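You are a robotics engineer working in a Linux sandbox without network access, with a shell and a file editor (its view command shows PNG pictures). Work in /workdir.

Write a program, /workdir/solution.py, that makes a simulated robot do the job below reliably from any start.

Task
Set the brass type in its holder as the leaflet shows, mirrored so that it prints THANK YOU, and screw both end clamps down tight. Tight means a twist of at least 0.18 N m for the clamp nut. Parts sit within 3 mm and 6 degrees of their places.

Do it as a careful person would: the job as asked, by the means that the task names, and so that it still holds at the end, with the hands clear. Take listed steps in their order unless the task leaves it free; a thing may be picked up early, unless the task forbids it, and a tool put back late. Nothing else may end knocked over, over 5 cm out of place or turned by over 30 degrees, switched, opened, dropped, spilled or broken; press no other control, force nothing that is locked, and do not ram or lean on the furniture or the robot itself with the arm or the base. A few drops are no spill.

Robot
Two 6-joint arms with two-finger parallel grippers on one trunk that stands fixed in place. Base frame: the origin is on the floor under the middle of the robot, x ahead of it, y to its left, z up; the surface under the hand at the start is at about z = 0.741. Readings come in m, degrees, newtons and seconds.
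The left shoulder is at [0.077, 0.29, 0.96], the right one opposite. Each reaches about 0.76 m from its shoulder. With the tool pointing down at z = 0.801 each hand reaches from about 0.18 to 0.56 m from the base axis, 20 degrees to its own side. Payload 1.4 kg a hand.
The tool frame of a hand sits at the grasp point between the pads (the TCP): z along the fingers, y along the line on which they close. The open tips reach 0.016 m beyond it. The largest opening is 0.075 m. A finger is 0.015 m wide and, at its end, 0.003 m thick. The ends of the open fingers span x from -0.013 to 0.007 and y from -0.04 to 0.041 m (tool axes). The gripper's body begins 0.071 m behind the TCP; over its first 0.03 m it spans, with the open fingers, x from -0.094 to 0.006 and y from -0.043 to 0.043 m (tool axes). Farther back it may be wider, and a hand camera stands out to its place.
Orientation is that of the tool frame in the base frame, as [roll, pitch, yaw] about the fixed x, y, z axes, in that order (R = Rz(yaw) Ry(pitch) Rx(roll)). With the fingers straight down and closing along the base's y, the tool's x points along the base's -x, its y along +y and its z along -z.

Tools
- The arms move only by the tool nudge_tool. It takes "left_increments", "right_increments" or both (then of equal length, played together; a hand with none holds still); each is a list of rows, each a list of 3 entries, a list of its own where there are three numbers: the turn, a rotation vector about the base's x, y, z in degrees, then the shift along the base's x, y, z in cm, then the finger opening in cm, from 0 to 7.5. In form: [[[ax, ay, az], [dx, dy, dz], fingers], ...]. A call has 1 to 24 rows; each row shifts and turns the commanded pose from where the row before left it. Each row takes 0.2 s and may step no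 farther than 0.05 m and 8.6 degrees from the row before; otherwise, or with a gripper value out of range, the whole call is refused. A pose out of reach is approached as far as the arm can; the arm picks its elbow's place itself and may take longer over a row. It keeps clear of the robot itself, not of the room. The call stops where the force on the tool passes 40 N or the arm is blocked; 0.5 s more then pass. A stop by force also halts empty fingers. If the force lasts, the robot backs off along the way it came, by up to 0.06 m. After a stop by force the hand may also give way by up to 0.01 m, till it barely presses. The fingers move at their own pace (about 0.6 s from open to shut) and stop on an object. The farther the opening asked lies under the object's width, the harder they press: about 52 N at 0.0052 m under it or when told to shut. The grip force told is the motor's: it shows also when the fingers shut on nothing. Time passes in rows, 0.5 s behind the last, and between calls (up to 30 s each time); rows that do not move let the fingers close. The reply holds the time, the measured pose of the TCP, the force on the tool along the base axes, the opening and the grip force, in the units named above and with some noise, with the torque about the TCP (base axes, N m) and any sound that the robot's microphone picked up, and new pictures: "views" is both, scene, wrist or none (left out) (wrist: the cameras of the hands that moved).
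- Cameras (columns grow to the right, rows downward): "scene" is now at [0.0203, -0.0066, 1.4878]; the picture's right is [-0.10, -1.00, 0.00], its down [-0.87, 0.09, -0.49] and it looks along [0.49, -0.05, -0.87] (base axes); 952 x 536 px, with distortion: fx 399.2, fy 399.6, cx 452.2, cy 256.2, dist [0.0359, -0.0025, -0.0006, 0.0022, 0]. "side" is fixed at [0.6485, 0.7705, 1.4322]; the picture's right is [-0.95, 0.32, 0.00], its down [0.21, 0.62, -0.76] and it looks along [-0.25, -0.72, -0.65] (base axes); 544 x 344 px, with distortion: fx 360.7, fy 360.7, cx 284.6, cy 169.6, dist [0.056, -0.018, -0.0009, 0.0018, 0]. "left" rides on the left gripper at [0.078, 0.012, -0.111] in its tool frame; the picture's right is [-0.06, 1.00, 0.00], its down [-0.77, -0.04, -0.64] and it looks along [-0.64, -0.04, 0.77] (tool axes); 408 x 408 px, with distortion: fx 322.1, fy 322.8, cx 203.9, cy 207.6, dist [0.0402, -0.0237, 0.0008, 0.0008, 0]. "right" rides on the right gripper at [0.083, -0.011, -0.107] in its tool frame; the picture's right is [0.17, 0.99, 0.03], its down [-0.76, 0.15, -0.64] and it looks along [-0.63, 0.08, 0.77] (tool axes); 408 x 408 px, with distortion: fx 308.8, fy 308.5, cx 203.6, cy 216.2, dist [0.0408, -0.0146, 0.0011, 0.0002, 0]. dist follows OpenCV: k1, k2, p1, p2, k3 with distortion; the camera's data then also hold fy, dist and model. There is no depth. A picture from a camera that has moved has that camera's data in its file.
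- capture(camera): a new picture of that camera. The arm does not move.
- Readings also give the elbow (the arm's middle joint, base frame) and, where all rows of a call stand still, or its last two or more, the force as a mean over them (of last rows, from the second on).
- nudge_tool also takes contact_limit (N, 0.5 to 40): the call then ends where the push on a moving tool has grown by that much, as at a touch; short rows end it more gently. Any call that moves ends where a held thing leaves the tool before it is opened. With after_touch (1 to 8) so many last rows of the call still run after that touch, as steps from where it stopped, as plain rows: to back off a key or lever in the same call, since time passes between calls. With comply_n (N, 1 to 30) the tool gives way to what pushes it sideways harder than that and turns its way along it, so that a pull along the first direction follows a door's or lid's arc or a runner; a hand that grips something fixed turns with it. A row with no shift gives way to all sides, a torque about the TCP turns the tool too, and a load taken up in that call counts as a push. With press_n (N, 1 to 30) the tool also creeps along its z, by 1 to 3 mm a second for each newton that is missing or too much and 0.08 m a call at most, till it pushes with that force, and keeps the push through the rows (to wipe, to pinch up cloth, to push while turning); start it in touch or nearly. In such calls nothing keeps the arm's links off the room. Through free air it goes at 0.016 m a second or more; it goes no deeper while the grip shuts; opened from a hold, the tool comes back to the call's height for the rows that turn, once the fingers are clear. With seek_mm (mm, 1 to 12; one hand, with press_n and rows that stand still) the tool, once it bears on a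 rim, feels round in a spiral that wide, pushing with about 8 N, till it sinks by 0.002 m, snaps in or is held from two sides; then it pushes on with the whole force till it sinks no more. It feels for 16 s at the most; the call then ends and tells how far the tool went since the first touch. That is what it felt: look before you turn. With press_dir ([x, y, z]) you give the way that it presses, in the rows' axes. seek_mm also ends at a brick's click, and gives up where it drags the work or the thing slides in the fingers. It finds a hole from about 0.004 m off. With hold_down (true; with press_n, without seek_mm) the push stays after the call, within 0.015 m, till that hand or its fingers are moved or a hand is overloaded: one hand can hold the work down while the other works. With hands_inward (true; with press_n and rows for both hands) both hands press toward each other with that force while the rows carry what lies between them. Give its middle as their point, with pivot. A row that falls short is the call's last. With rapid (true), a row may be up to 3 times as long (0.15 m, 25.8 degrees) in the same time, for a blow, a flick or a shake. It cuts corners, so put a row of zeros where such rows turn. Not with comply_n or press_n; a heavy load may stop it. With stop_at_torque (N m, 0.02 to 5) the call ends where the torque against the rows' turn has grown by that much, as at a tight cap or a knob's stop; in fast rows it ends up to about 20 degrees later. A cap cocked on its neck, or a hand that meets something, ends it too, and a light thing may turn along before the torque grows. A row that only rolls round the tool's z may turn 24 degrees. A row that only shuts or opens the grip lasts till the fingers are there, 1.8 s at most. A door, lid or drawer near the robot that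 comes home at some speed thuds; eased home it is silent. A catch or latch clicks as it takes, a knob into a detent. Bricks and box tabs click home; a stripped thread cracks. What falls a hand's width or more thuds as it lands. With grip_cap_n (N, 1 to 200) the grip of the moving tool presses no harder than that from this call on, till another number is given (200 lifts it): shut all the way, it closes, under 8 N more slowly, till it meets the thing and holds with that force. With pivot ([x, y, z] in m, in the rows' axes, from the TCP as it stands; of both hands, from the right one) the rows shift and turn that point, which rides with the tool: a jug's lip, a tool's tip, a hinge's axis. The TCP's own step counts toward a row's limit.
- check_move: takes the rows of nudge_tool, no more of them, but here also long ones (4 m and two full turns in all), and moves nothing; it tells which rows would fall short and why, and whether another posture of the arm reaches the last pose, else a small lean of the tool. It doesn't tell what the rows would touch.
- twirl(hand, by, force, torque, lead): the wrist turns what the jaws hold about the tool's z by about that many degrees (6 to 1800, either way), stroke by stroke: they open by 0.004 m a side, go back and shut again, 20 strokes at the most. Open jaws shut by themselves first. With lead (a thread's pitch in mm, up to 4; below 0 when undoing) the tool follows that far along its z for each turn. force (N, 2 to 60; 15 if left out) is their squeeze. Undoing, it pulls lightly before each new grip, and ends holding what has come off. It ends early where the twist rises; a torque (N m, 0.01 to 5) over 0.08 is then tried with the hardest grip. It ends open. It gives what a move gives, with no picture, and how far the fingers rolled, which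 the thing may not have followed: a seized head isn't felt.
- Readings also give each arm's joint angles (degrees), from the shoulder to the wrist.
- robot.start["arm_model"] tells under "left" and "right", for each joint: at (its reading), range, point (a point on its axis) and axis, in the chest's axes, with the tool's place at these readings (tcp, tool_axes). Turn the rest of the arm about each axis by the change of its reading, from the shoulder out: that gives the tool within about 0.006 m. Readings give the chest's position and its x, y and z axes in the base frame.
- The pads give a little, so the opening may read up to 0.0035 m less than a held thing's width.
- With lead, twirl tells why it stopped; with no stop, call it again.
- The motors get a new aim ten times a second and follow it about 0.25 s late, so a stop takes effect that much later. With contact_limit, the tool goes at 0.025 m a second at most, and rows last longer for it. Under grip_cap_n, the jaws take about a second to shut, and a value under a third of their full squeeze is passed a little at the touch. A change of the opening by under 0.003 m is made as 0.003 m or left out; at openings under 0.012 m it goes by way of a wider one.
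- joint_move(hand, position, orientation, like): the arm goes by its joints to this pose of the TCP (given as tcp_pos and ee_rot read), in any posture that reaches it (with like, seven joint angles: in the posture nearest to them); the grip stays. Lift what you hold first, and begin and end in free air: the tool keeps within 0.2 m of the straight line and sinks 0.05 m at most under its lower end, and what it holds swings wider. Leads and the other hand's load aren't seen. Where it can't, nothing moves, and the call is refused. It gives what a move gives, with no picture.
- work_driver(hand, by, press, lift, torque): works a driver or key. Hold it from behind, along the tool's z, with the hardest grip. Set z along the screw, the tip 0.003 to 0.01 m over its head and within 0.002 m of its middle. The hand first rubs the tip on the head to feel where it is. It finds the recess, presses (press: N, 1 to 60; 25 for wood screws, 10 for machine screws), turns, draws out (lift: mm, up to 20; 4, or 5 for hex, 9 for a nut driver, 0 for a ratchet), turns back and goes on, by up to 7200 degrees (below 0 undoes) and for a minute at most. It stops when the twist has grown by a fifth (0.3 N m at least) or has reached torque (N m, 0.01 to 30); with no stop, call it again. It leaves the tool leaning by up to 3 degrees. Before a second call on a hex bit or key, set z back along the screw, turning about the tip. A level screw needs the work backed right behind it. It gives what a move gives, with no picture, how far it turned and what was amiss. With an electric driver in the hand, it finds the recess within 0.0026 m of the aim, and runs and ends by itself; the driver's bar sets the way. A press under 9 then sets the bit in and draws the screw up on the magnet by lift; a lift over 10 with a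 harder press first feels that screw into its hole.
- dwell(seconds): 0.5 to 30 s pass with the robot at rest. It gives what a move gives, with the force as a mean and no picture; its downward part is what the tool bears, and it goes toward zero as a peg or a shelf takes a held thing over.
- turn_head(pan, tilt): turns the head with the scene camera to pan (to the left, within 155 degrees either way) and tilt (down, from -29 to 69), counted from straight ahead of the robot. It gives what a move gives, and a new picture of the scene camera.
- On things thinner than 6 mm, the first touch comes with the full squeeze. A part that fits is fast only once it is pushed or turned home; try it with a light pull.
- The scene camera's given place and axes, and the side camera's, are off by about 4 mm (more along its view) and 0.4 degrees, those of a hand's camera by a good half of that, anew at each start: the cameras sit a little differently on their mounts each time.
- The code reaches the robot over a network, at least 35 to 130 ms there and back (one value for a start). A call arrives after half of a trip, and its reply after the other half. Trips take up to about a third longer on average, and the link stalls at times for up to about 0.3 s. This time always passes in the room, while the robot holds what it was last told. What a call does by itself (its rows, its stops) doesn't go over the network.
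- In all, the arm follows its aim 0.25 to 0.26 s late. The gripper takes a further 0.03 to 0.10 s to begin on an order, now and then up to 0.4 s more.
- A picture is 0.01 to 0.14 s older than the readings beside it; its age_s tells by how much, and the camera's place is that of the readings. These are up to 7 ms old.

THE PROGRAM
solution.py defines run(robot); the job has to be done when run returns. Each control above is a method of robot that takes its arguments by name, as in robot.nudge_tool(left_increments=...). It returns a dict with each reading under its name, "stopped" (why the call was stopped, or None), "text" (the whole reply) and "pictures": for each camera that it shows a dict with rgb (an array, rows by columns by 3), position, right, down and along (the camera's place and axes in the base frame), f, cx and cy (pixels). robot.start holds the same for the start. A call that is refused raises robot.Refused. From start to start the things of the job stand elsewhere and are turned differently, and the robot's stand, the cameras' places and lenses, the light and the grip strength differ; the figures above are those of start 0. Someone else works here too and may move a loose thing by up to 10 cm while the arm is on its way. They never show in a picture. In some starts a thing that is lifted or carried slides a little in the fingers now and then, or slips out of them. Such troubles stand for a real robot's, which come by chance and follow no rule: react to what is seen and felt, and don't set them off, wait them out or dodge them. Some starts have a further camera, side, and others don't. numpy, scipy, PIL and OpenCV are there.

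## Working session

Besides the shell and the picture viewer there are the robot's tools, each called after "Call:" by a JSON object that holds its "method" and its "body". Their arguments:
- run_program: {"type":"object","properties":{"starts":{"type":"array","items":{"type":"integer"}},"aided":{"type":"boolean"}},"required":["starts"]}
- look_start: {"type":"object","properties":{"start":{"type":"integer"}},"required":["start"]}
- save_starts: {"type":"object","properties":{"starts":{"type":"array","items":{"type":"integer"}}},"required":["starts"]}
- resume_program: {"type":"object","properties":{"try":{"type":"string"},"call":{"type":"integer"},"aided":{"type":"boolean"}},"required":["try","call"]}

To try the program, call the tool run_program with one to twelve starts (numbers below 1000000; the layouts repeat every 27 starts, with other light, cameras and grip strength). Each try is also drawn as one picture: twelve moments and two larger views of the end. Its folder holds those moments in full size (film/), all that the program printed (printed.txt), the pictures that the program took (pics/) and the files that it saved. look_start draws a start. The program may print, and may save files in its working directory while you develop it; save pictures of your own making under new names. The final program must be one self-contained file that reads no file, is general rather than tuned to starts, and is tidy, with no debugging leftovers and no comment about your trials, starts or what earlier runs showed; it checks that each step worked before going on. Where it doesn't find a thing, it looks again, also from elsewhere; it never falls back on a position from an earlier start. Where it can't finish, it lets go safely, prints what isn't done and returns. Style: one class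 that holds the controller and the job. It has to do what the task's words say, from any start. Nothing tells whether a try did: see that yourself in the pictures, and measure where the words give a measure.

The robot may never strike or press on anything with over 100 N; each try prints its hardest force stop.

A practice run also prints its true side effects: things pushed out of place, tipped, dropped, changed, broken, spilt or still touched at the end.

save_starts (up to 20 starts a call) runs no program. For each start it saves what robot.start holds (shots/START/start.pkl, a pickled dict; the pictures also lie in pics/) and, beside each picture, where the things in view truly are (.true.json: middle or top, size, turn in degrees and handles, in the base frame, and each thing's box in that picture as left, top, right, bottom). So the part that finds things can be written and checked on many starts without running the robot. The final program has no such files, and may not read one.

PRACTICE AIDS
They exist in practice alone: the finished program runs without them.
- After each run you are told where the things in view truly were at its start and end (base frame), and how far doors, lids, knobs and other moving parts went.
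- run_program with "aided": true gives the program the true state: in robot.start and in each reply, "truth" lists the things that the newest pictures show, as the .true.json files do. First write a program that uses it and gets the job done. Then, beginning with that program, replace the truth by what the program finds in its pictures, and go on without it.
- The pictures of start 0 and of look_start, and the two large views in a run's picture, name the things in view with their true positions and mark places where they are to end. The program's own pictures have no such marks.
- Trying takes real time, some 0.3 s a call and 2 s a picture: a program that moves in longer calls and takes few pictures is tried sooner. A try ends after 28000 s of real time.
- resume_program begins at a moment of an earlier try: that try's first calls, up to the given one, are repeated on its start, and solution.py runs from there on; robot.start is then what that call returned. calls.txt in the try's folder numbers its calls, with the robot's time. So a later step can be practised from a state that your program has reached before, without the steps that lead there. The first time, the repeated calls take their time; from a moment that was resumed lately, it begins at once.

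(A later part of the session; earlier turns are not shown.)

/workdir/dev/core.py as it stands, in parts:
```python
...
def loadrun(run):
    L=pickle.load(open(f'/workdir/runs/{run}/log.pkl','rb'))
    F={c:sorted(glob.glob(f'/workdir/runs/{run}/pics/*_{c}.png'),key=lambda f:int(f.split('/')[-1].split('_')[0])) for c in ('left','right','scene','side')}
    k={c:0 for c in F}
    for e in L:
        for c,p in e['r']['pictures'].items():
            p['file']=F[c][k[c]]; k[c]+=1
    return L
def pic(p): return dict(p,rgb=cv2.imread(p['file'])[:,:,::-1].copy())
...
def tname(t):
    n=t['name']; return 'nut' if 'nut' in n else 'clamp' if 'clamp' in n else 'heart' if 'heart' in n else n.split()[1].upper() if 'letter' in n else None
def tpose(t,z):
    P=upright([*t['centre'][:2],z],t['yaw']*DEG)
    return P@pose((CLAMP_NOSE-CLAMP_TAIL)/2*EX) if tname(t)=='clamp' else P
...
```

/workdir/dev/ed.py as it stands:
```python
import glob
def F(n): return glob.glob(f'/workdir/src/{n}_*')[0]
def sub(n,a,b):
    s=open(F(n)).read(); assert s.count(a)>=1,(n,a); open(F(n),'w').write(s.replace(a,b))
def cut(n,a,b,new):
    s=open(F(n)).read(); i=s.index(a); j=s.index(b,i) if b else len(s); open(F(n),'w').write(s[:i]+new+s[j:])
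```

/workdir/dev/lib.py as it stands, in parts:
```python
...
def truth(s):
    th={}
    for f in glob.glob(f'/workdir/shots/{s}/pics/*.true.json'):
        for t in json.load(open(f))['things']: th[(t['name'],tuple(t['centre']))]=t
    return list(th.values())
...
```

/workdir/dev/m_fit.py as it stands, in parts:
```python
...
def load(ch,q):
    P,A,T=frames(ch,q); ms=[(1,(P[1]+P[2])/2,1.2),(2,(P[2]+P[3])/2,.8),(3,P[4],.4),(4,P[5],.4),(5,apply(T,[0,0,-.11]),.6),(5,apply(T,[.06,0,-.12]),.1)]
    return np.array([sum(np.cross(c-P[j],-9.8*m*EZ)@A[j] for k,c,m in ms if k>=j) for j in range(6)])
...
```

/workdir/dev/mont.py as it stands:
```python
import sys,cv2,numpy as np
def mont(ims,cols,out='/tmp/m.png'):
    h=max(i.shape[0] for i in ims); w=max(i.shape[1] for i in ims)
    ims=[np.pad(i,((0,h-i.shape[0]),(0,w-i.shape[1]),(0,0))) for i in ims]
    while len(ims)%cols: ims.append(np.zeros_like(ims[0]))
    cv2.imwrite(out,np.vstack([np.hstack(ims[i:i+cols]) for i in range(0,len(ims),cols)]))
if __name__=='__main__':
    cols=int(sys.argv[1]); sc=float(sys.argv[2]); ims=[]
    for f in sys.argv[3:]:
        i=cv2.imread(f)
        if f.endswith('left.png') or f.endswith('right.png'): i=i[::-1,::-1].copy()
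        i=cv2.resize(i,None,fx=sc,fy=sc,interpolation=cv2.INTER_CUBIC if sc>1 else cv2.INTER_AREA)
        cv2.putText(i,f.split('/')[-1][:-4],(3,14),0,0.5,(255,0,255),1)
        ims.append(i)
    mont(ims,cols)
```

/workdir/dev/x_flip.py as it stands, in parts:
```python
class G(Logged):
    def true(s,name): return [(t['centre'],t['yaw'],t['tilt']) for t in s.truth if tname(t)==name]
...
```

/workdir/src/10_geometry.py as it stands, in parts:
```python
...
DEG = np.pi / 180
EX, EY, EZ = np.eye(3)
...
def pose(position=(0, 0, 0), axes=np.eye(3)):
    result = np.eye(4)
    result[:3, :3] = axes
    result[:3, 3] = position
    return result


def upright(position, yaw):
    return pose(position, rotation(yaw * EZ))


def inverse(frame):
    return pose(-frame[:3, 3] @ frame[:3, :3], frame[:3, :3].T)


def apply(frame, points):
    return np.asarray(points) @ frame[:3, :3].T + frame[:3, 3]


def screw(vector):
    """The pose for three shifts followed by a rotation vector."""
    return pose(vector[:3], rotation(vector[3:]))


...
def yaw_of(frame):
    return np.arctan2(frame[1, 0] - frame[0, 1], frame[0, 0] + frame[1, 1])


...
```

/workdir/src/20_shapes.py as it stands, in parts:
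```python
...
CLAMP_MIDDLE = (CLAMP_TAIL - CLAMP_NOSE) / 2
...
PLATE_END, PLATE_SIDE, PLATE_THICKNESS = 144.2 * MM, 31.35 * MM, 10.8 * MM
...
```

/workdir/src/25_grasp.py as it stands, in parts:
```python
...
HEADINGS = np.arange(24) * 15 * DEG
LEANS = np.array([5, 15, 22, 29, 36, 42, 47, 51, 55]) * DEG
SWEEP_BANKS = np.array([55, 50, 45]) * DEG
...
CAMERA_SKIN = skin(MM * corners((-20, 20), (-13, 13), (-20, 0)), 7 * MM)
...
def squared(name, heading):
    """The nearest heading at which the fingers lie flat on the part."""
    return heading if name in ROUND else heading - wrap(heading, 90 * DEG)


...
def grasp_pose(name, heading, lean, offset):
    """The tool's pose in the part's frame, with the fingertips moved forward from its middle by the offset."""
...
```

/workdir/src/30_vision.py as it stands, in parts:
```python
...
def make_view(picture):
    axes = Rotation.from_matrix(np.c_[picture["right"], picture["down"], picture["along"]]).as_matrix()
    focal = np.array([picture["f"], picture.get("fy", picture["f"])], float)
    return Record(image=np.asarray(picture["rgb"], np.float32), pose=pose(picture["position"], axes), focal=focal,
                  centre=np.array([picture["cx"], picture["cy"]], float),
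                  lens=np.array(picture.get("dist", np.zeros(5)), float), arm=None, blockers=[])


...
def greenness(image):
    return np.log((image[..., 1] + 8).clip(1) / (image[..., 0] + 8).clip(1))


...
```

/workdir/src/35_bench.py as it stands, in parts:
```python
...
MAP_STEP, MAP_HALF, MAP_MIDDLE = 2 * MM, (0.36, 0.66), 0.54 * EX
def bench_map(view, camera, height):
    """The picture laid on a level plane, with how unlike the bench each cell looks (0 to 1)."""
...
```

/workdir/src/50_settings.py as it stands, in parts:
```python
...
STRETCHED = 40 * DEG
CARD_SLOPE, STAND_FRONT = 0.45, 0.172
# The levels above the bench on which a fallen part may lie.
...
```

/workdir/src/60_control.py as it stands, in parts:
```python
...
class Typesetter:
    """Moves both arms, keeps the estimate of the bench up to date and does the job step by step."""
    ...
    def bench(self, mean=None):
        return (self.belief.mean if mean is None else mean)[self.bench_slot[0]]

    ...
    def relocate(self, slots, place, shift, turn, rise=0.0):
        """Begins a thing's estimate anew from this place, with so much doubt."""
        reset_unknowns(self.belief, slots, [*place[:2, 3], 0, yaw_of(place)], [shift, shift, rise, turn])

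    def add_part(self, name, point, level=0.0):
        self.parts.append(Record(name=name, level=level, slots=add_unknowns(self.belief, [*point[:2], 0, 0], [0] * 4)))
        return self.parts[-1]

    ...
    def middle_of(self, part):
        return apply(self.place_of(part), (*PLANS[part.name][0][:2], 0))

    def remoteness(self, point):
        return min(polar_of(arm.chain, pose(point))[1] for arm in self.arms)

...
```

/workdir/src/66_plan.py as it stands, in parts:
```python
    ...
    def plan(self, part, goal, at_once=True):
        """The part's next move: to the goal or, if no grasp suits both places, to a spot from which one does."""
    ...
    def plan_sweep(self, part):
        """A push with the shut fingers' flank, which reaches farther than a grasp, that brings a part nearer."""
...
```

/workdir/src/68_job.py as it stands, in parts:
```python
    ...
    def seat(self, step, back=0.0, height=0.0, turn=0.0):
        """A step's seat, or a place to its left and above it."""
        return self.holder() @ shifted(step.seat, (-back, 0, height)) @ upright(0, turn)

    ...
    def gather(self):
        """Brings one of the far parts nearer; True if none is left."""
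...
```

View /tmp/m.png

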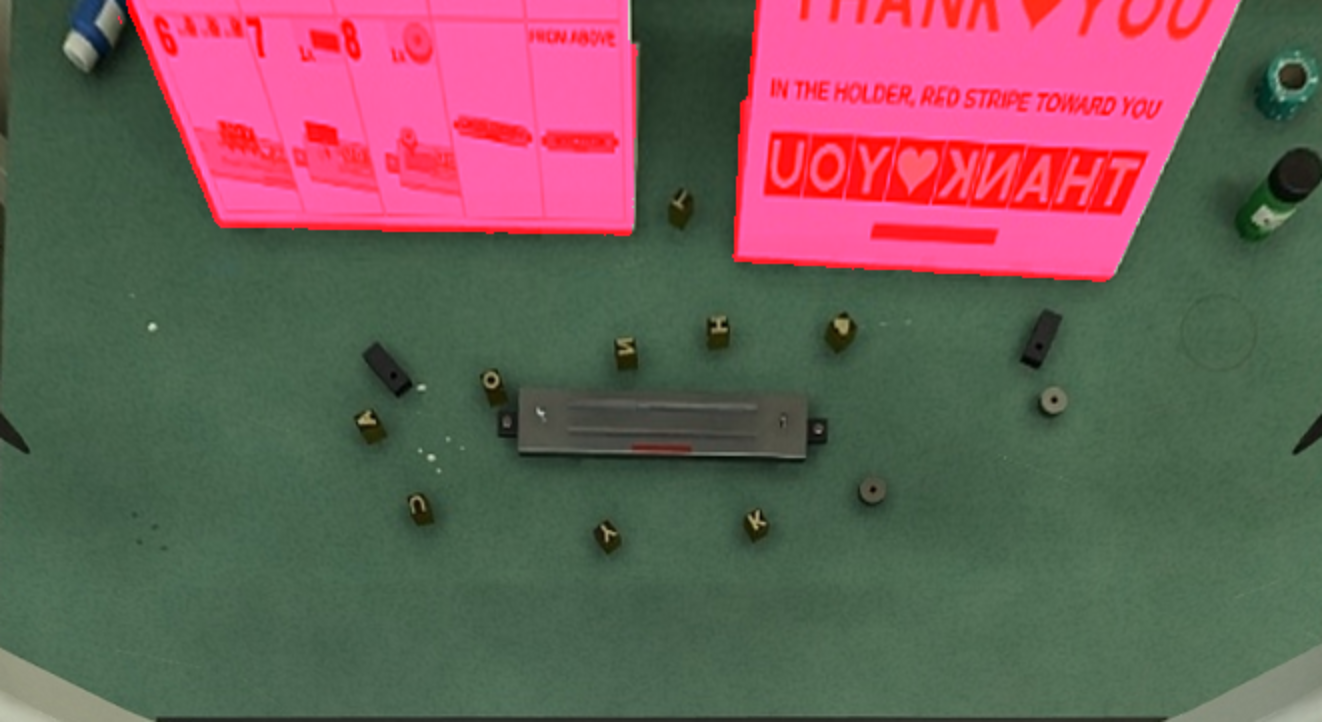

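Call:
{"method": "save_starts", "body": {"starts": [200,201,202,203,204,205,206,207,208,209,210,211,212,213,214,215,216,217,218,219]}}

```text
shots/200: start.pkl, pics/000_scene.true.json, pics/000_right.true.json, pics/000_left.true.json, pics/000_side.true.json
shots/201: start.pkl, pics/000_scene.true.json, pics/000_right.true.json, pics/000_left.true.json, pics/000_side.true.json
shots/202: start.pkl, pics/000_scene.true.json, pics/000_right.true.json, pics/000_left.true.json, pics/000_side.true.json
shots/203: start.pkl, pics/000_scene.true.json, pics/000_right.true.json, pics/000_left.true.json, pics/000_side.true.json
shots/204: start.pkl, pics/000_scene.true.json, pics/000_right.true.json, pics/000_left.true.json, pics/000_side.true.json
shots/205: start.pkl, pics/000_scene.true.json, pics/000_right.true.json, pics/000_left.true.json, pics/000_side.true.json
shots/206: start.pkl, pics/000_scene.true.json, pics/000_right.true.json, pics/000_left.true.json, pics/000_side.true.json
shots/207: start.pkl, pics/000_scene.true.json, pics/000_right.true.json, pics/000_left.true.json, pics/000_side.true.json
shots/208: start.pkl, pics/000_scene.true.json, pics/000_right.true.json, pics/000_left.true.json, pics/000_side.true.json
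shots/209: start.pkl, pics/000_scene.true.json, pics/000_right.true.json, pics/000_left.true.json, pics/000_side.true.json
shots/210: start.pkl, pics/000_scene.true.json, pics/000_right.true.json, pics/000_left.true.json, pics/000_side.true.json
shots/211: start.pkl, pics/000_scene.true.json, pics/000_right.true.json, pics/000_left.true.json, pics/000_side.true.json
shots/212: start.pkl, pics/000_scene.true.json, pics/000_right.true.json, pics/000_left.true.json, pics/000_side.true.json
shots/213: start.pkl, pics/000_scene.true.json, pics/000_right.true.json, pics/000_left.true.json, pics/000_side.true.json
shots/214: start.pkl, pics/000_scene.true.json, pics/000_right.true.json, pics/000_left.true.json, pics/000_side.true.json
shots/215: start.pkl, pics/000_scene.true.json, pics/000_right.true.json, pics/000_left.true.json, pics/000_side.true.json
shots/216: start.pkl, pics/000_scene.true.json, pics/000_right.true.json, pics/000_left.true.json, pics/000_side.true.json
shots/217: start.pkl, pics/000_scene.true.json, pics/000_right.true.json, pics/000_left.true.json, pics/000_side.true.json
shots/218: start.pkl, pics/000_scene.true.json, pics/000_right.true.json, pics/000_left.true.json, pics/000_side.true.json
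shots/219: start.pkl, pics/000_scene.true.json, pics/000_right.true.json, pics/000_left.true.json, pics/000_side.true.json
```

```bash
cd /workdir/dev; cat t_plan.py | head -50; cat core.py | head -40; ls ../shots/8 ../shots/8/pics; python3 - <<'E'
import json,glob
for f in glob.glob('/workdir/shots/8/pics/*scene*.true.json'):
    d=json.load(open(f))
    for t in (d if isinstance(d,list) else d['things']):
        if 'leaf' in t['name'] or 'card' in t['name']: print(t)
E
```

```text
import glob,re,sys,time,pickle
src=''.join(open(f).read() for f in sorted(glob.glob('/workdir/src/*.py')))
exec(''.join(l for l in src.splitlines(True) if not re.match(r'\s*self\.(note\w*|say|checkpoint)\(',l)))
from lib import truth
from core import tname,tpose
def setup(st):
    S=pickle.load(open(f'/workdir/shots/{st}/start.pkl','rb')); s=Typesetter(Record(start=S)); T=[t for t in truth(st) if tname(t)]
    z=T[0]['foot_top_z'][0]; s.belief.mean[s.bench_slot]=z
    for a in s.arms: a.mount=inverse(make_view(S['pictures'][a.hand]).pose)@a.reading
    s.room=np.ones((661,361))
    for t in T: P=tpose(t,z); s.parts.append(Record(name=tname(t),level=0.,slots=add_unknowns(s.belief,[*P[:2,3],yaw_of(P)],[1,1,1])))
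    v=make_view(S['pictures']['scene']); H=guess_holder(bench_map(v,v.pose,z+.011))
    if H is None: return None
    s.belief.mean[s.holder_slots]=[*H[:2,3],yaw_of(H)]; return s
if __name__=='__main__':
  for st in map(int,sys.argv[1:]):
    s=setup(st); t0=time.time(); out=[]
    if s is None: print(st,'no holder'); continue
    for step in leaflet():
        c=[p for p in s.parts if p.name==step.name and p.level==0]
        if not c: out.append(step.name+'?'); continue
        p=c[0]; txt=step.name[:2]
        for k in range(3):
            m=s.plan(p,s.holder()@step.seat)
            if m is None: txt+=':FAIL'; break
            txt+=f":{m.arm.hand[0]}{m.lean/DEG:.0f}{m.offset*1e3:+.0f}"+('s' if abs(m.heading-squared(p.name,m.heading))>.01 else ''); s.belief.mean[p.slots]=[*m.place[:2,3],yaw_of(m.place)]
            if m.final: p.level=m.place[2,3]-s.bench(); txt+=f'({m.effort:.0f})'; break
        out.append(txt)
    print(st,f'{time.time()-t0:.0f}s',' '.join(out))
import glob as _g
for _f in sorted(_g.glob('/workdir/src/[1-5]*.py')): exec(compile(open(_f).read().replace('share=float(np.average(found, weights=edges[:, 7])))','share=float(np.average(found, weights=edges[:, 7])), debug=(edges, pixels, normals, offsets, weights))'),_f,'exec'))
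import pickle,json,glob,time,sys
from mont import mont
np.set_printoptions(precision=4,suppress=True,linewidth=170)
def loadrun(run):
    L=pickle.load(open(f'/workdir/runs/{run}/log.pkl','rb'))
    F={c:sorted(glob.glob(f'/workdir/runs/{run}/pics/*_{c}.png'),key=lambda f:int(f.split('/')[-1].split('_')[0])) for c in ('left','right','scene','side')}
    k={c:0 for c in F}
    for e in L:
        for c,p in e['r']['pictures'].items():
            p['file']=F[c][k[c]]; k[c]+=1
    return L
def pic(p): return dict(p,rgb=cv2.imread(p['file'])[:,:,::-1].copy())
def read_pose(r,h): return pose(r[h+'_tcp_pos'],Rotation.from_euler('xyz',r[h+'_ee_rot'],degrees=True).as_matrix())
def tname(t):
    n=t['name']; return 'nut' if 'nut' in n else 'clamp' if 'clamp' in n else 'heart' if 'heart' in n else n.split()[1].upper() if 'letter' in n else None
def tpose(t,z):
    P=upright([*t['centre'][:2],z],t['yaw']*DEG)
    return P@pose((CLAMP_NOSE-CLAMP_TAIL)/2*EX) if tname(t)=='clamp' else P
def draw(view,fits,sc=2,crop=None,size=None):
    i=cv2.resize(view.image[:,:,::-1].clip(0,255).astype(np.uint8),None,fx=sc,fy=sc,interpolation=cv2.INTER_CUBIC)
    for f in fits:
        if not f.count: continue
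        e=f.debug[0]; px=project(view,apply(f.pose,e[:,:3])); w=f.debug[4]
        for u,k in zip(px,w): cv2.circle(i,tuple(np.round(((u+.5)*sc-.5)*16).astype(int)),14,(255,0,255) if k>.2 else (255,255,0),-1,cv2.LINE_AA,4)
    if crop is not None:
        u=((crop[:2]+.5)*sc).astype(int); r=int(crop[2]*sc); i=np.pad(i,((400,400),(400,400),(0,0)))[u[1]+400-r:u[1]+400+r,u[0]+400-r:u[0]+400+r]
    if size: i=cv2.resize(i,(size,size),interpolation=cv2.INTER_AREA)
    return i[::-1,::-1].copy()
def jac(ch,q):
    T=forward(ch,q); return np.transpose([mismatch(T,forward(ch,q+1e-6*u))/1e-6 for u in np.eye(6)])
def chains(L): return {h:make_chain(L[0]['r']['arm_model'][h],pose(L[0]['r']['chest position'])) for h in ('left','right')}
../shots/8:
pics
start.pkl

../shots/8/pics:
000_left.json
000_left.png
000_left.true.json
000_right.json
000_right.png
000_right.true.json
000_scene.json
000_scene.png
000_scene.true.json
000_side.json
000_side.png
000_side.true.json
{'name': 'proof card', 'centre': [0.725, -0.271, 0.848], 'size': [0.38, 0.163, 0.213], 'yaw': -93.0, 'tilt': 0, 'foot_top_z': [0.741, 0.954], 'box': [499, 113, 644, 220]}
```

```bash
cd /workdir/dev; cat lib.py | grep -n "def truth" -A8; cat > t_tmp.py <<'E'
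from core import *
from lib import truth
import os
rows=[]
for st in sorted(map(int,os.listdir('/workdir/shots'))):
    T=truth(st); rows.append((st%27,st,T))
for r in glob.glob('/workdir/runs/0[34]*/log.pkl'):
    st=int(r.split('start')[1].split('/')[0])
    if any(x[1]==st for x in rows): continue
    try: T=pickle.load(open(r,'rb'))[0]['r'].get('truth')
    except Exception: continue
    if T and 'resum' not in r: rows.append((st%27,st,T))
pickle.dump(rows,open('starts.pkl','wb'))
for lay,st,T in sorted(rows,key=lambda r:r[:2]):
    far=[(tname(t),t['centre'][0],t['centre'][1],np.hypot(t['centre'][0]-.06,abs(t['centre'][1])-.3)) for t in T if tname(t)]
    print(lay,st,len(far),' '.join(f'{n}({x:.2f},{y:.2f}:{r:.3f})' for n,x,y,r in sorted(far,key=lambda f:-f[3]) if r>.635 or x>.65), '|',' '.join(f"{t['name'][0]}({t['centre'][0]-t['size'][1]/2:.2f},{t['centre'][1]-t['size'][0]/2:.2f}..{t['centre'][1]+t['size'][0]/2:.2f})" for t in T if 'leaf' in t['name'] or 'proof' in t['name']))
print([t['size'] for _,_,T in rows for t in T if 'leaf' in t['name']][:3])
E
python3 t_tmp.py
```

```text
23:def truth(s):
24-    th={}
25-    for f in glob.glob(f'/workdir/shots/{s}/pics/*.true.json'):
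26-        for t in json.load(open(f))['things']: th[(t['name'],tuple(t['centre']))]=t
27-    return list(th.values())
28-def rot(v): return Rot.from_rotvec(v).as_matrix()
29-def logR(R): return Rot.from_matrix(R).as_rotvec()
30-class Arm:
31-    def __init__(s,m,chest=(0,0,.96)):
0 0 13  | p(0.66,-0.38..-0.00)
0 27 13  | 
0 54 13  | p(0.66,-0.38..-0.00)
0 216 13  | p(0.66,-0.38..-0.00)
1 1 13 O(0.65,0.22:0.599) | 
1 28 13 O(0.65,0.22:0.599) | 
1 55 13 O(0.65,0.22:0.599) | 
1 217 13 O(0.65,0.22:0.599) | 
2 2 13  | 
2 29 13  | 
2 56 13  | 
2 218 13  | 
3 3 13 K(0.65,0.04:0.644) | 
3 30 13 K(0.65,0.04:0.644) | l(0.61,0.19..0.61)
3 57 13 K(0.65,0.04:0.644) | l(0.61,0.19..0.61)
3 219 13 K(0.65,0.04:0.644) | 
4 4 13 heart(0.64,-0.01:0.652) | 
4 31 13 heart(0.64,-0.01:0.652) | 
4 58 13 heart(0.64,-0.01:0.652) | 
5 5 13  | 
5 32 13  | 
6 6 13 nut(0.70,-0.10:0.669) | 
6 33 13 nut(0.70,-0.10:0.669) | 
7 7 13 clamp(0.68,0.01:0.687) N(0.70,-0.09:0.674) | 
7 34 13 clamp(0.68,0.01:0.687) N(0.70,-0.09:0.674) | 
7 61 13 clamp(0.68,0.01:0.687) N(0.70,-0.09:0.674) | 
7 88 13 clamp(0.68,0.01:0.687) N(0.70,-0.09:0.674) | 
7 115 13 clamp(0.68,0.01:0.687) N(0.70,-0.09:0.674) | 
8 8 13 T(0.69,-0.02:0.694) | p(0.64,-0.46..-0.08)
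8 35 13 T(0.69,-0.02:0.694) | p(0.64,-0.46..-0.08)
8 62 13 T(0.69,-0.02:0.694) | p(0.64,-0.46..-0.08)
8 89 13 T(0.69,-0.02:0.694) | p(0.64,-0.46..-0.08)
8 1007 13 T(0.69,-0.02:0.694) | p(0.64,-0.46..-0.08)
9 9 13  | 
9 36 13  | 
9 63 13  | 
10 10 13  | p(0.56,-0.43..-0.05)
10 37 13  | p(0.56,-0.43..-0.05)
11 11 13 N(0.67,0.05:0.659) U(0.69,-0.25:0.634) | 
11 38 13 N(0.67,0.05:0.659) U(0.69,-0.25:0.634) | 
11 200 13 N(0.67,0.05:0.659) U(0.69,-0.25:0.634) | 
12 12 13 H(0.71,0.02:0.704) N(0.65,0.28:0.591) | 
12 39 13 H(0.71,0.02:0.704) N(0.65,0.28:0.591) | 
12 66 13 H(0.71,0.02:0.704) N(0.65,0.28:0.591) | 
12 93 13 H(0.71,0.02:0.704) N(0.65,0.28:0.591) | 
12 120 13 H(0.71,0.02:0.704) N(0.65,0.28:0.591) | 
12 147 13 H(0.71,0.02:0.704) N(0.65,0.28:0.591) | 
12 201 13 H(0.71,0.02:0.703) | 
13 13 13  | 
13 40 13  | 
13 202 13  | 
14 14 13  | 
14 41 13  | 
14 68 13  | p(0.65,-0.43..-0.05)
14 203 13  | 
15 15 13  | l(0.66,0.07..0.49)
15 42 13  | l(0.66,0.07..0.49)
15 204 13  | l(0.66,0.07..0.49)
16 16 13  | p(0.66,-0.43..-0.05)
16 43 13  | p(0.66,-0.43..-0.05)
16 70 13  | p(0.66,-0.43..-0.05)
16 205 13  | p(0.66,-0.43..-0.05)
17 17 13 clamp(0.69,-0.12:0.657) | 
17 44 13 clamp(0.69,-0.12:0.657) | 
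17 206 13 clamp(0.69,-0.12:0.657) | 
18 18 13 Y(0.64,0.02:0.646) | 
18 45 13 Y(0.64,0.02:0.646) | p(0.67,-0.45..-0.07)
18 207 13 Y(0.64,0.02:0.646) | 
19 19 13  | 
19 46 13  | 
19 208 13  | 
20 20 13  | 
20 47 13  | l(0.57,0.15..0.57)
20 209 13  | 
21 21 13  | 
21 48 13  | 
21 210 13  | 
22 22 13  | 
22 49 13  | p(0.60,-0.44..-0.06)
22 211 13  | p(0.60,-0.44..-0.06)
23 23 13  | 
23 50 13  | 
23 212 13  | 
24 24 13  | 
24 51 13  | 
24 78 13  | 
24 213 13  | p(0.68,-0.40..-0.02)
25 25 13  | 
25 52 13  | 
25 214 13  | l(0.63,0.15..0.57)
26 26 13  | 
26 53 13  | p(0.67,-0.37..0.01)
26 215 13  | 
[[0.42, 0.193, 0.265], [0.42, 0.193, 0.265], [0.42, 0.193, 0.265]]
```

```bash
cd /workdir/dev; grep -h "MOVE T\|SWEEP T" ../runs/0[34]*_start{8,35,62,89}/notes.txt 2>/dev/null | grep -v True; cat > t_tmp.py <<'E'
from core import *
L=loadrun('044_start1007'); e=[e for e in L if e['name']=='turn_head'][0]; p=e['r']['pictures']['scene']; v=make_view(pic(p))
im=cv2.imread(p['file']); g=(greenness(v.image)<0.12)&(v.image.mean(2)>170)
n,lab,st,_=cv2.connectedComponentsWithStats(g.astype(np.uint8))
K=np.array([[v.focal[0],0,v.centre[0]],[0,v.focal[1],v.centre[1]],[0,0,1]])
for k in range(1,n):
    if st[k,4]<3000: continue
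    c=cv2.convexHull(np.argwhere(lab==k)[:,::-1].astype(np.int32)); q=cv2.approxPolyDP(c,4,True)[:,0].astype(float)
    d=np.c_[cv2.undistortPoints(q[:,None],K,v.lens)[:,0],np.ones(len(q))]@v.pose[:3,:3].T; eye=v.pose[:3,3]
    print(st[k],q.tolist())
    for z in (0.741,0.954,1.006): print(z,(eye+d*((z-eye[2])/d[:,2:]))[:,:2].round(3).tolist())
E
python3 t_tmp.py; python3 - <<'E'
import cv2
i=cv2.imread('/workdir/shots/8/pics/000_side.png'); cv2.imwrite('/tmp/m.png',cv2.resize(i,None,fx=2,fy=2,interpolation=cv2.INTER_CUBIC))
E
```

```text
[53] MOVE T left 270.0 55.0 -7.0 False 9.94
[53] MOVE T left 270.0 55.0 -7.0 False 11.33
[53] MOVE T right 330.0 51.0 -5.5 False 14.43
[53] MOVE T left 270.0 55.0 -7.0 False 10.26
[56] MOVE T right 300.0 55.0 -7.0 False 17.49
[53] MOVE T right 300.0 55.0 -7.0 False 17.44
[  261    71   196   137 15351] [[456.0, 207.0], [290.0, 205.0], [261.0, 71.0], [455.0, 73.0]]
0.741 [[0.689, 0.033], [0.695, 0.452], [1.283, 0.69], [1.271, 0.046]]
0.954 [[0.5, 0.024], [0.505, 0.324], [0.925, 0.494], [0.916, 0.033]]
1.006 [[0.454, 0.021], [0.458, 0.292], [0.838, 0.446], [0.83, 0.03]]
[  501   111   183   112 12017] [[683.0, 117.0], [656.0, 222.0], [501.0, 216.0], [507.0, 111.0]]
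0.741 [[1.044, -0.643], [0.64, -0.459], [0.659, -0.079], [1.072, -0.115]]
0.954 [[0.754, -0.46], [0.465, -0.329], [0.479, -0.056], [0.774, -0.082]]
1.006 [[0.684, -0.416], [0.422, -0.297], [0.435, -0.051], [0.701, -0.074]]
[    0   385   221   114 10267] [[220.0, 461.0], [163.0, 498.0], [0.0, 434.0], [0.0, 411.0], [34.0, 393.0], [79.0, 385.0], [203.0, 424.0]]
0.741 [[0.108, 0.433], [0.052, 0.508], [0.153, 0.837], [0.193, 0.862], [0.225, 0.821], [0.24, 0.746], [0.169, 0.484]]
0.954 [[0.084, 0.31], [0.044, 0.364], [0.117, 0.599], [0.145, 0.617], [0.168, 0.588], [0.179, 0.534], [0.128, 0.347]]
1.006 [[0.078, 0.28], [0.042, 0.329], [0.108, 0.541], [0.133, 0.557], [0.154, 0.531], [0.164, 0.482], [0.118, 0.313]]
[ 722  387  219  107 7474] [[940.0, 415.0], [934.0, 425.0], [776.0, 493.0], [742.0, 480.0], [722.0, 460.0], [729.0, 431.0], [859.0, 387.0], [901.0, 392.0]]
0.741 [[0.184, -0.865], [0.167, -0.843], [0.058, -0.514], [0.077, -0.465], [0.108, -0.441], [0.156, -0.47], [0.235, -0.746], [0.226, -0.82]]
0.954 [[0.139, -0.619], [0.126, -0.604], [0.048, -0.368], [0.062, -0.333], [0.084, -0.316], [0.118, -0.336], [0.175, -0.534], [0.168, -0.587]]
1.006 [[0.127, -0.559], [0.116, -0.545], [0.046, -0.333], [0.058, -0.3], [0.078, -0.285], [0.109, -0.304], [0.16, -0.483], [0.154, -0.53]]
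```

View /tmp/m.png

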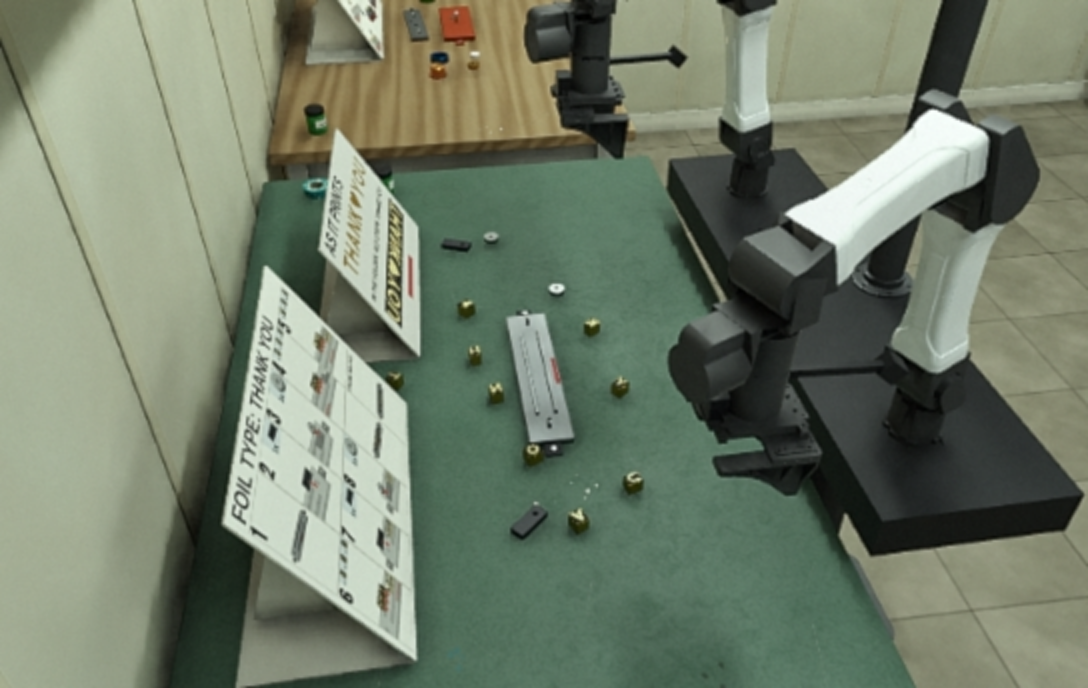

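```bash
cd /workdir/dev; nproc; cat > t_far.py <<'E'
from cp import *
import os,copy,multiprocessing as mp
for a in sys.argv[1:]:
    if '=' in a: exec(a)
def first_cp(run):
    for n in sorted(int(f.split('cp')[-1][:-4]) for f in glob.glob(f'/workdir/runs/{run}/cp*.pkl')):
        s=load(run,n)
        if s.room is not None: return s
from lib import truth
from core import tname,tpose
scenes={}
errs=[]
for r in sorted(glob.glob('/workdir/runs/04[2-9]*/log.pkl')+glob.glob('/workdir/runs/0[5-9]*/log.pkl')):
    run=r.split('/')[-2]; s=first_cp(run)
    if s is None: continue
    st=int(run.split('start')[1])%27; s.first_view=None; s.parts=[]
    for t in truth(st):
        if tname(t): P=tpose(t,0); p=s.add_part(tname(t),P[:3,3]); s.belief.mean[p.slots[3]]=yaw_of(P)
    scenes[st]=s; errs.append([s.belief.mean[a.slots] for a in s.arms])
mounts=[]
for st in os.listdir('/workdir/shots'):
    S=pickle.load(open(f'/workdir/shots/{st}/start.pkl','rb')); j=Typesetter(Record(start=S)); mounts.append([inverse(make_view(S['pictures'][a.hand]).pose)@a.reading for a in j.arms])
class Sim(Typesetter):
    def take_stock(s): pass
    def forget(s,p): pass
    def shift(s,part,m):
        if m: s.relocate(part.slots,m.place,0,0); s.out.append(f'{part.name}:{m.arm.hand[0]}{m.lean/DEG:.0f}{m.offset*1e3:+.0f}/{abs(m.heading-squared(part.name,m.heading))/DEG:.0f}')
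        return bool(m)
    def sweep(s,part,m): s.belief.mean[part.slots[:2]]+=m.shift[:2]; s.out.append(f'{part.name}:sweep{m.gain*1e3:.0f}')
def one(job):
    lay,k=job; rng=np.random.default_rng(k); s=copy.deepcopy(scenes[lay]); s.__class__=Sim; s.out=[]
    for a,m,e in zip(s.arms,mounts[rng.integers(len(mounts))],errs[k%len(errs)]): a.mount=m; s.belief.mean[a.slots]=e
    s.belief.mean[s.bench_slot]=0.741+rng.uniform(-.01,.01)
    if 'spin' in sys.argv:
        for p in s.parts: s.belief.mean[p.slots[3]]=rng.uniform(0,7)
    try:
        for _ in range(12):
            if s.gather(): return lay,True,s.out
    except Setback as e: pass
    return lay,False,s.out
if __name__=='__main__':
    lays=[l for l,s in scenes.items() if any(s.remoteness(s.middle_of(p))>.64 for p in s.parts)]
    with mp.Pool(4) as P: R=P.map(one,[(l,k) for l in lays for k in range(26)],1)
    for l in lays:
        print(l,sum(ok for a,ok,_ in R if a==l),'/26',Counter(x for a,ok,o in R if a==l for x in o).most_common())
E
export OMP_NUM_THREADS=1 OPENBLAS_NUM_THREADS=1; time python3 t_far.py; time python3 t_far.py CARD_SLOPE=0.52
```

```text
2
12 26 /26 [('H:sweep59', 15), ('H:l47+0/0', 10), ('H:l51-7/0', 8), ('H:sweep37', 5), ('H:sweep25', 3), ('H:l47-7/0', 2), ('H:l47-2/0', 2), ('H:l55-6/0', 2), ('heart:l36+0/0', 1), ('H:sweep31', 1), ('H:r47-7/15', 1), ('H:l42+0/0', 1), ('H:sweep13', 1), ('H:sweep19', 1)]
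4 26 /26 [('heart:l47+0/0', 18), ('heart:l47-2/0', 4), ('heart:l42+0/0', 2), ('heart:l47-7/0', 2)]
7 26 /26 [('clamp:sweep61', 18), ('clamp:l47-7/30', 18), ('N:r51-7/0', 15), ('N:r47-7/0', 5), ('N:r51-7/15', 4), ('clamp:l47-7/0', 3), ('clamp:sweep50', 2), ('clamp:sweep13', 2), ('clamp:r51-7/15', 2), ('N:r51-4/0', 2), ('clamp:r51+0/15', 1)]
8 26 /26 [('T:l55-7/0', 26)]
12 26 /26 [('H:sweep59', 15), ('H:l47+0/0', 10), ('H:l51-7/0', 8), ('H:sweep37', 5), ('H:sweep25', 3), ('H:l47-7/0', 2), ('H:l47-2/0', 2), ('H:l55-6/0', 2), ('heart:l36+0/0', 1), ('H:sweep31', 1), ('H:r47-7/15', 1), ('H:l42+0/0', 1), ('H:sweep13', 1), ('H:sweep19', 1)]
4 26 /26 [('heart:l47+0/0', 18), ('heart:l47-2/0', 4), ('heart:l42+0/0', 2), ('heart:l47-7/0', 2)]
7 26 /26 [('clamp:sweep61', 18), ('clamp:l47-7/30', 18), ('N:r51-7/0', 15), ('N:r47-7/0', 5), ('N:r51-7/15', 4), ('clamp:l47-7/0', 3), ('clamp:sweep50', 2), ('clamp:sweep13', 2), ('clamp:r51-7/15', 2), ('N:r51-4/0', 2), ('clamp:r51+0/15', 1)]
8 26 /26 [('T:l55-7/0', 26)]
real	1m46.400s
user	3m28.767s
sys	0m0.131s

real	1m47.724s
user	3m31.362s
sys	0m0.095s
```

```bash
cd /workdir/dev; cat > t_tmp.py <<'E'
from t_far import *
def low(m,lean,name='T'):
    t=grasp_pose(name,0,lean*DEG,-.007); return [apply(t,p)[:,2].min()*1e3 for p in (apply(inverse(m),CAMERA_SKIN),)][0]
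print(np.array([[low(m,55) for m in mm] for mm in mounts]).T.round(1))
for r in sorted(glob.glob('/workdir/runs/04[2-9]*/log.pkl')):
    s=first_cp(r.split('/')[-2]); print(r.split('/')[-2],[ (round(low(a.mount,55),1),round(low(a.mount,51),1),(inverse(a.mount)[:3,3]*1e3).round(1)) for a in s.arms])
for st in (1007,):
    L=pickle.load(open('/workdir/runs/044_start1007/log.pkl','rb')); r=L[0]['r']
    j=Typesetter(Record(start=r)); print([(low(m,55),inverse(m)[:3,3]*1e3) for a in j.arms for m in [inverse(make_view(dict(r['pictures'][a.hand],rgb=0)).pose)@a.reading]])
E
python3 t_tmp.py
```

```text
[[ 7.2  9.9  3.3  2.3  4.2 10.9  5.5  2.8  9.2  7.1  3.3  8.9  4.6  9.2  2.3  4.   5.4  8.5  2.   8.3  2.2  3.5  6.5  6.7  6.9  4.5  5.2  5.5  7.6  8.1  2.6  4.   3.5
   9.5  5.5  2.7  9.4  4.6  3.5  3.9  5.1  8.   4.4  7.6  4.8  0.9  6.7  7.5  6.6  1.1]
 [ 5.2  7.   1.3  5.4  8.2  1.8  3.9  9.2  3.9  8.2  0.2  8.2  4.2  2.4  8.7  2.9  1.5  4.9  1.5  4.3  2.5  0.8  1.2 -0.5  3.5  8.6  9.2  6.7  3.5  9.2  2.5  5.8  9.3
   2.9  3.3  6.5  1.4  6.3  5.6  3.8  2.1  9.9  5.3  1.5  7.5  7.   3.7 10.   9.8 10.2]]
042_start39 [(np.float64(3.9), np.float64(15.3), array([  79.7,    0.7, -106.3])), (np.float64(7.8), np.float64(19.5), array([  82.6,   -8. , -113.5]))]
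042_start47 [(np.float64(6.1), np.float64(16.3), array([  81.1,   14.7, -107.6])), (np.float64(0.1), np.float64(11.7), array([  85. ,   -9.6, -110. ]))]
042_start54 [(np.float64(5.3), np.float64(14.9), array([  76.1,   11. , -102.4])), (np.float64(9.4), np.float64(20.8), array([  77. ,   -9.5, -108.4]))]
042_start55 [(np.float64(5.0), np.float64(15.5), array([  87. ,    1.2, -112.2])), (np.float64(7.6), np.float64(18.3), array([  76.4,   -8.9, -104. ]))]
042_start56 [(np.float64(12.0), np.float64(22.1), array([  77.7,    5.1, -110.8])), (np.float64(8.3), np.float64(18.5), array([  78.7,  -13. , -110.7]))]
042_start58 [(np.float64(2.4), np.float64(13.0), array([  86.3,    9.4, -111.6])), (np.float64(10.5), np.float64(21.0), array([  74.5,   -1.5, -108.4]))]
042_start61 [(np.float64(8.7), np.float64(18.7), array([  79.9,   13.5, -108.7])), (np.float64(3.0), np.float64(14.8), array([  84.9,  -16.4, -111.5]))]
042_start63 [(np.float64(10.3), np.float64(20.3), array([  75.4,    9.8, -108.4])), (np.float64(7.7), np.float64(18.7), array([  77.3,   -9.8, -106.1]))]
042_start68 [(np.float64(11.0), np.float64(21.0), array([  76.1,   13.5, -108. ])), (np.float64(4.9), np.float64(16.7), array([  85.1,   -9.4, -112.8]))]
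042_start70 [(np.float64(9.7), np.float64(19.8), array([  77.2,    8. , -107.5])), (np.float64(4.3), np.float64(14.7), array([  84.2,  -15.6, -110.7]))]
042_start78 [(np.float64(3.7), np.float64(15.0), array([  78.7,    9.7, -106.3])), (np.float64(3.7), np.float64(15.4), array([  84.8,  -10.6, -109.7]))]
042_start89 [(np.float64(3.9), np.float64(14.9), array([  88.8,   12.8, -116.4])), (np.float64(5.1), np.float64(17.0), array([  86.4,   -6.9, -113.5]))]
044_start1007 [(np.float64(1.1), np.float64(11.7), array([  87.8,    4.2, -111.2])), (np.float64(0.6), np.float64(12.3), array([  85.4,  -14.8, -110.9]))]
[(np.float64(3.6163462729560565), array([  85.1171,    4.682 , -111.801 ])), (np.float64(1.7357111034412946), array([  83.4906,  -13.9948, -110.0447]))]
```

```bash
cd /workdir/dev; python3 - <<'E'
from ed import *
sub(25,'47, 51, 55]','47, 51, 53, 55]'); sub(50,'CARD_SLOPE, STAND_FRONT = 0.45','CARD_SLOPE, STAND_FRONT = 0.52')
E
export OMP_NUM_THREADS=1 OPENBLAS_NUM_THREADS=1; cat > t_tmp.py <<'E'
from cp import *
s=load('044_start1007',62)
T=[p for p in s.parts if p.name=='T'][0]
m=s.plan(T,s.seat(s.steps[2]),at_once=False); print(m.arm.hand,m.heading/DEG,m.lean/DEG,m.offset,m.effort); m=s.plan_sweep(T); print(m and m.gain)
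E
python3 t_tmp.py; sed -i 's/Pool(4)/Pool(2)/' t_far.py; time python3 t_far.py spin
```

```text
left 270.0 53.0 -0.007 11.503787529190912
None
12 26 /26 [('H:sweep59', 12), ('H:sweep41', 9), ('H:r47-7/0', 5), ('H:l42+0/0', 5), ('H:l47+0/0', 4), ('H:r47-7/15', 3), ('H:l53-7/30', 2), ('H:l51-7/30', 2), ('H:l47-6/15', 1), ('H:l53-7/15', 1), ('H:l47+0/15', 1), ('H:l47-4/0', 1), ('H:r47-6/0', 1)]
4 26 /26 [('heart:l47+0/0', 9), ('heart:r42+0/0', 6), ('heart:r47+0/0', 5), ('heart:r47+4/0', 1), ('heart:l47-7/0', 1), ('heart:l47-4/0', 1), ('heart:l47-2/0', 1), ('heart:l42+0/0', 1), ('heart:r47-4/0', 1)]
7 15 /26 [('K:l15+0/0', 9), ('clamp:sweep49', 8), ('H:l15+0/0', 7), ('N:r47-7/0', 7), ('clamp:sweep61', 7), ('T:l29+0/0', 6), ('T:l22+0/0', 5), ('clamp:l15+0/0', 5), ('clamp:sweep60', 5), ('N:r51-7/15', 4), ('N:r51-7/0', 3), ('K:l22+0/0', 2), ('N:r47-7/15', 2), ('N:r53-7/0', 2), ('N:r51-4/15', 2), ('clamp:sweep51', 1), ('N:r47-6/15', 1), ('clamp:sweep19', 1), ('clamp:l22-4/0', 1), ('clamp:l15-6/0', 1), ('clamp:l15-4/0', 1), ('N:r53-7/15', 1), ('clamp:l22+0/0', 1), ('clamp:l47-6/0', 1), ('clamp:l47-4/15', 1), ('clamp:l22-7/0', 1), ('clamp:l53+2/0', 1), ('clamp:r53-7/30', 1), ('clamp:l47-7/15', 1), ('N:r47-4/0', 1), ('clamp:r53-7/15', 1), ('clamp:r53-2/15', 1), ('N:r55-7/0', 1), ('N:r47-6/0', 1), ('clamp:sweep13', 1), ('clamp:sweep20', 1), ('clamp:l22-2/0', 1), ('N:r51-6/0', 1), ('clamp:l47-7/30', 1), ('clamp:sweep15', 1)]
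8 26 /26 [('T:l55-7/0', 9), ('T:l55-7/15', 3), ('T:r51-7/15', 2), ('T:r53-7/15', 2), ('T:r51-7/0', 2), ('T:r55-7/0', 1), ('T:l55+0/15', 1), ('T:r55-7/30', 1), ('T:r55-7/15', 1), ('T:l55+0/0', 1), ('T:r51-4/15', 1), ('T:r51-4/0', 1), ('T:r53-7/0', 1)]
real	2m47.769s
user	5m30.964s
sys	0m0.072s
```

```bash
cd /workdir/dev; export OMP_NUM_THREADS=1 OPENBLAS_NUM_THREADS=1; cat > t_tmp.py <<'E'
from t_far import *
s=scenes[7]; c=[p for p in s.parts if p.name=='clamp' and s.middle_of(p)[0]>.65][0]; mid=s.middle_of(c); s.parts=[c]
for yaw in range(0,360,20):
    s.relocate(c.slots,upright(mid,yaw*DEG)@pose(-CLAMP_MIDDLE*EX),0,0)
    m=s.plan(c,s.seat(s.steps[0]),at_once=False); w=s.plan_sweep(c)
    print(yaw,m and (m.arm.hand,round(m.heading/DEG),round(m.lean/DEG)),w and (w.arm.hand,round(w.gain*1e3)))
s0=first_cp('042_start61'); v=s0.first_view; v.image=cv2.imdecode(v.image,1).astype(np.float32); cam=v.pose@screw(s.belief.mean[s.head_slots])
b=bench_map(v,cam,s.bench()+PLATE_THICKNESS); im=b.image[:,:,::-1].clip(0,255).astype(np.uint8).copy(); im[s.room==0,2]=255; im[s.room==0,1]//=2
cv2.imwrite('/tmp/m.png',cv2.resize(im.transpose(1,0,2)[::-1,::-1],None,fx=1.3,fy=1.3))
E
python3 t_tmp.py
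```

```text
0 None ('right', 61)
20 ('left', 285, 53) ('right', 61)
40 None ('right', 61)
60 ('right', 345, 51) ('right', 61)
80 ('right', 300, 47) ('right', 61)
100 ('right', 285, 47) ('right', 61)
120 ('right', 270, 47) ('right', 61)
140 ('right', 270, 51) ('right', 61)
160 ('left', 195, 47) ('right', 61)
180 ('right', 180, 51) ('right', 61)
200 ('right', 180, 47) ('right', 61)
220 ('right', 180, 51) ('right', 61)
240 ('right', 165, 51) ('right', 61)
260 ('right', 120, 47) ('right', 61)
280 ('right', 105, 47) ('right', 61)
300 ('right', 90, 47) ('right', 61)
320 ('right', 90, 51) ('right', 61)
340 ('right', 60, 51) ('right', 61)
```

View /tmp/m.png

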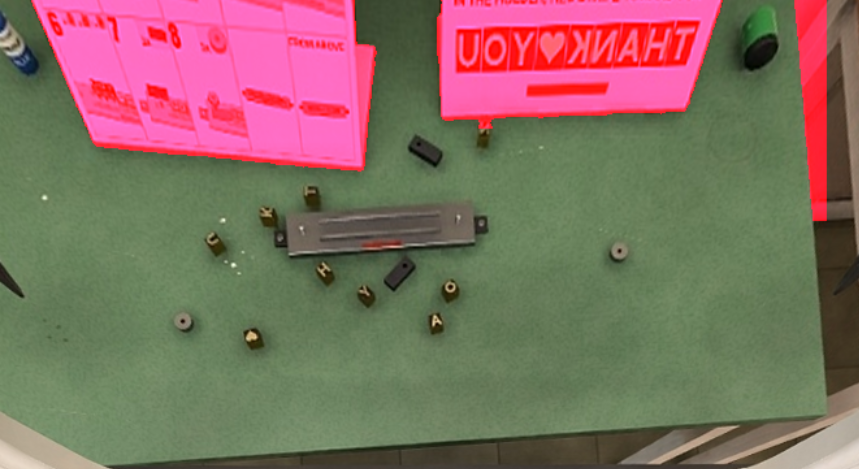

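```bash
cd /workdir/dev; export OMP_NUM_THREADS=1 OPENBLAS_NUM_THREADS=1; cat > t_tmp.py <<'E'
from t_far import *
sys.argv.append('spin')
if __name__=='__main__':
  s=scenes[7]
  for k in (0,15):
    if k: s.room=MAP_STEP*cv2.distanceTransform(1-cv2.morphologyEx((s.room==0).astype(np.uint8),cv2.MORPH_OPEN,np.ones((k,k),np.uint8)),cv2.DIST_L2,5)
    with mp.Pool(2) as P: R=P.map(one,[(7,k) for k in range(26)],1)
    print(k,[(i,o) for i,(_,ok,o) in enumerate(R) if not ok])
E
python3 t_tmp.py
```

```text
0 [(0, ['N:r51-7/0', 'clamp:sweep51', 'T:l22+0/0', 'K:l15+0/0', 'clamp:l15+0/0', 'H:l15+0/0']), (1, ['N:r47-6/15', 'clamp:sweep49', 'clamp:sweep19', 'T:l29+0/0', 'K:l22+0/0', 'clamp:l22-4/0', 'H:l15+0/0']), (2, ['N:r47-7/0', 'clamp:sweep49', 'T:l22+0/0', 'K:l15+0/0', 'clamp:l15-6/0']), (3, ['N:r47-7/0', 'clamp:sweep49', 'T:l29+0/0', 'clamp:l15-4/0', 'K:l15+0/0']), (4, ['N:r51-7/15', 'clamp:sweep49', 'T:l29+0/0', 'clamp:l15+0/0', 'K:l22+0/0']), (5, ['N:r53-7/15', 'clamp:sweep49', 'T:l29+0/0', 'K:l15+0/0', 'clamp:l22+0/0']), (10, ['N:r51-4/15', 'clamp:sweep60', 'T:l22+0/0', 'clamp:l22-7/0', 'K:l15+0/0', 'H:l15+0/0']), (19, ['N:r47-6/0', 'clamp:sweep49', 'clamp:sweep13', 'T:l29+0/0', 'K:l15+0/0', 'clamp:l15+0/0', 'H:l15+0/0']), (20, ['N:r51-7/0', 'clamp:sweep49', 'clamp:sweep20', 'T:l22+0/0', 'K:l15+0/0', 'clamp:l22-2/0', 'H:l15+0/0']), (22, ['N:r47-7/0', 'clamp:sweep60', 'T:l29+0/0', 'K:l15+0/0', 'clamp:l15+0/0', 'H:l15+0/0']), (25, ['N:r47-7/15', 'clamp:sweep49', 'clamp:sweep15', 'T:l22+0/0', 'K:l15+0/0', 'H:l15+0/0', 'clamp:l15+0/0'])]
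15 [(0, ['N:r51-7/0', 'clamp:sweep51', 'T:l22+0/0', 'K:l15+0/0', 'clamp:l15+0/0', 'H:l15+0/0']), (1, ['N:r47-6/15', 'clamp:sweep49', 'clamp:sweep19', 'T:l29+0/0', 'K:l22+0/0', 'clamp:l22-4/0', 'H:l15+0/0']), (2, ['N:r47-7/0', 'clamp:sweep49', 'T:l22+0/0', 'K:l15+0/0', 'clamp:l15-6/0']), (3, ['N:r47-7/0', 'clamp:sweep49', 'T:l29+0/0', 'clamp:l15-4/0', 'K:l15+0/0']), (4, ['N:r51-7/15', 'clamp:sweep49', 'T:l29+0/0', 'clamp:l15+0/0', 'K:l22+0/0']), (5, ['N:r53-7/15', 'clamp:sweep49', 'T:l29+0/0', 'K:l15+0/0', 'clamp:l22+0/0']), (19, ['N:r47-6/0', 'clamp:sweep49', 'clamp:sweep13', 'T:l29+0/0', 'K:l15+0/0', 'clamp:l15+0/0', 'H:l15+0/0']), (25, ['N:r47-7/15', 'clamp:sweep49', 'clamp:sweep15', 'T:l22+0/0', 'K:l15+0/0', 'H:l15+0/0', 'clamp:l15+0/0'])]
```

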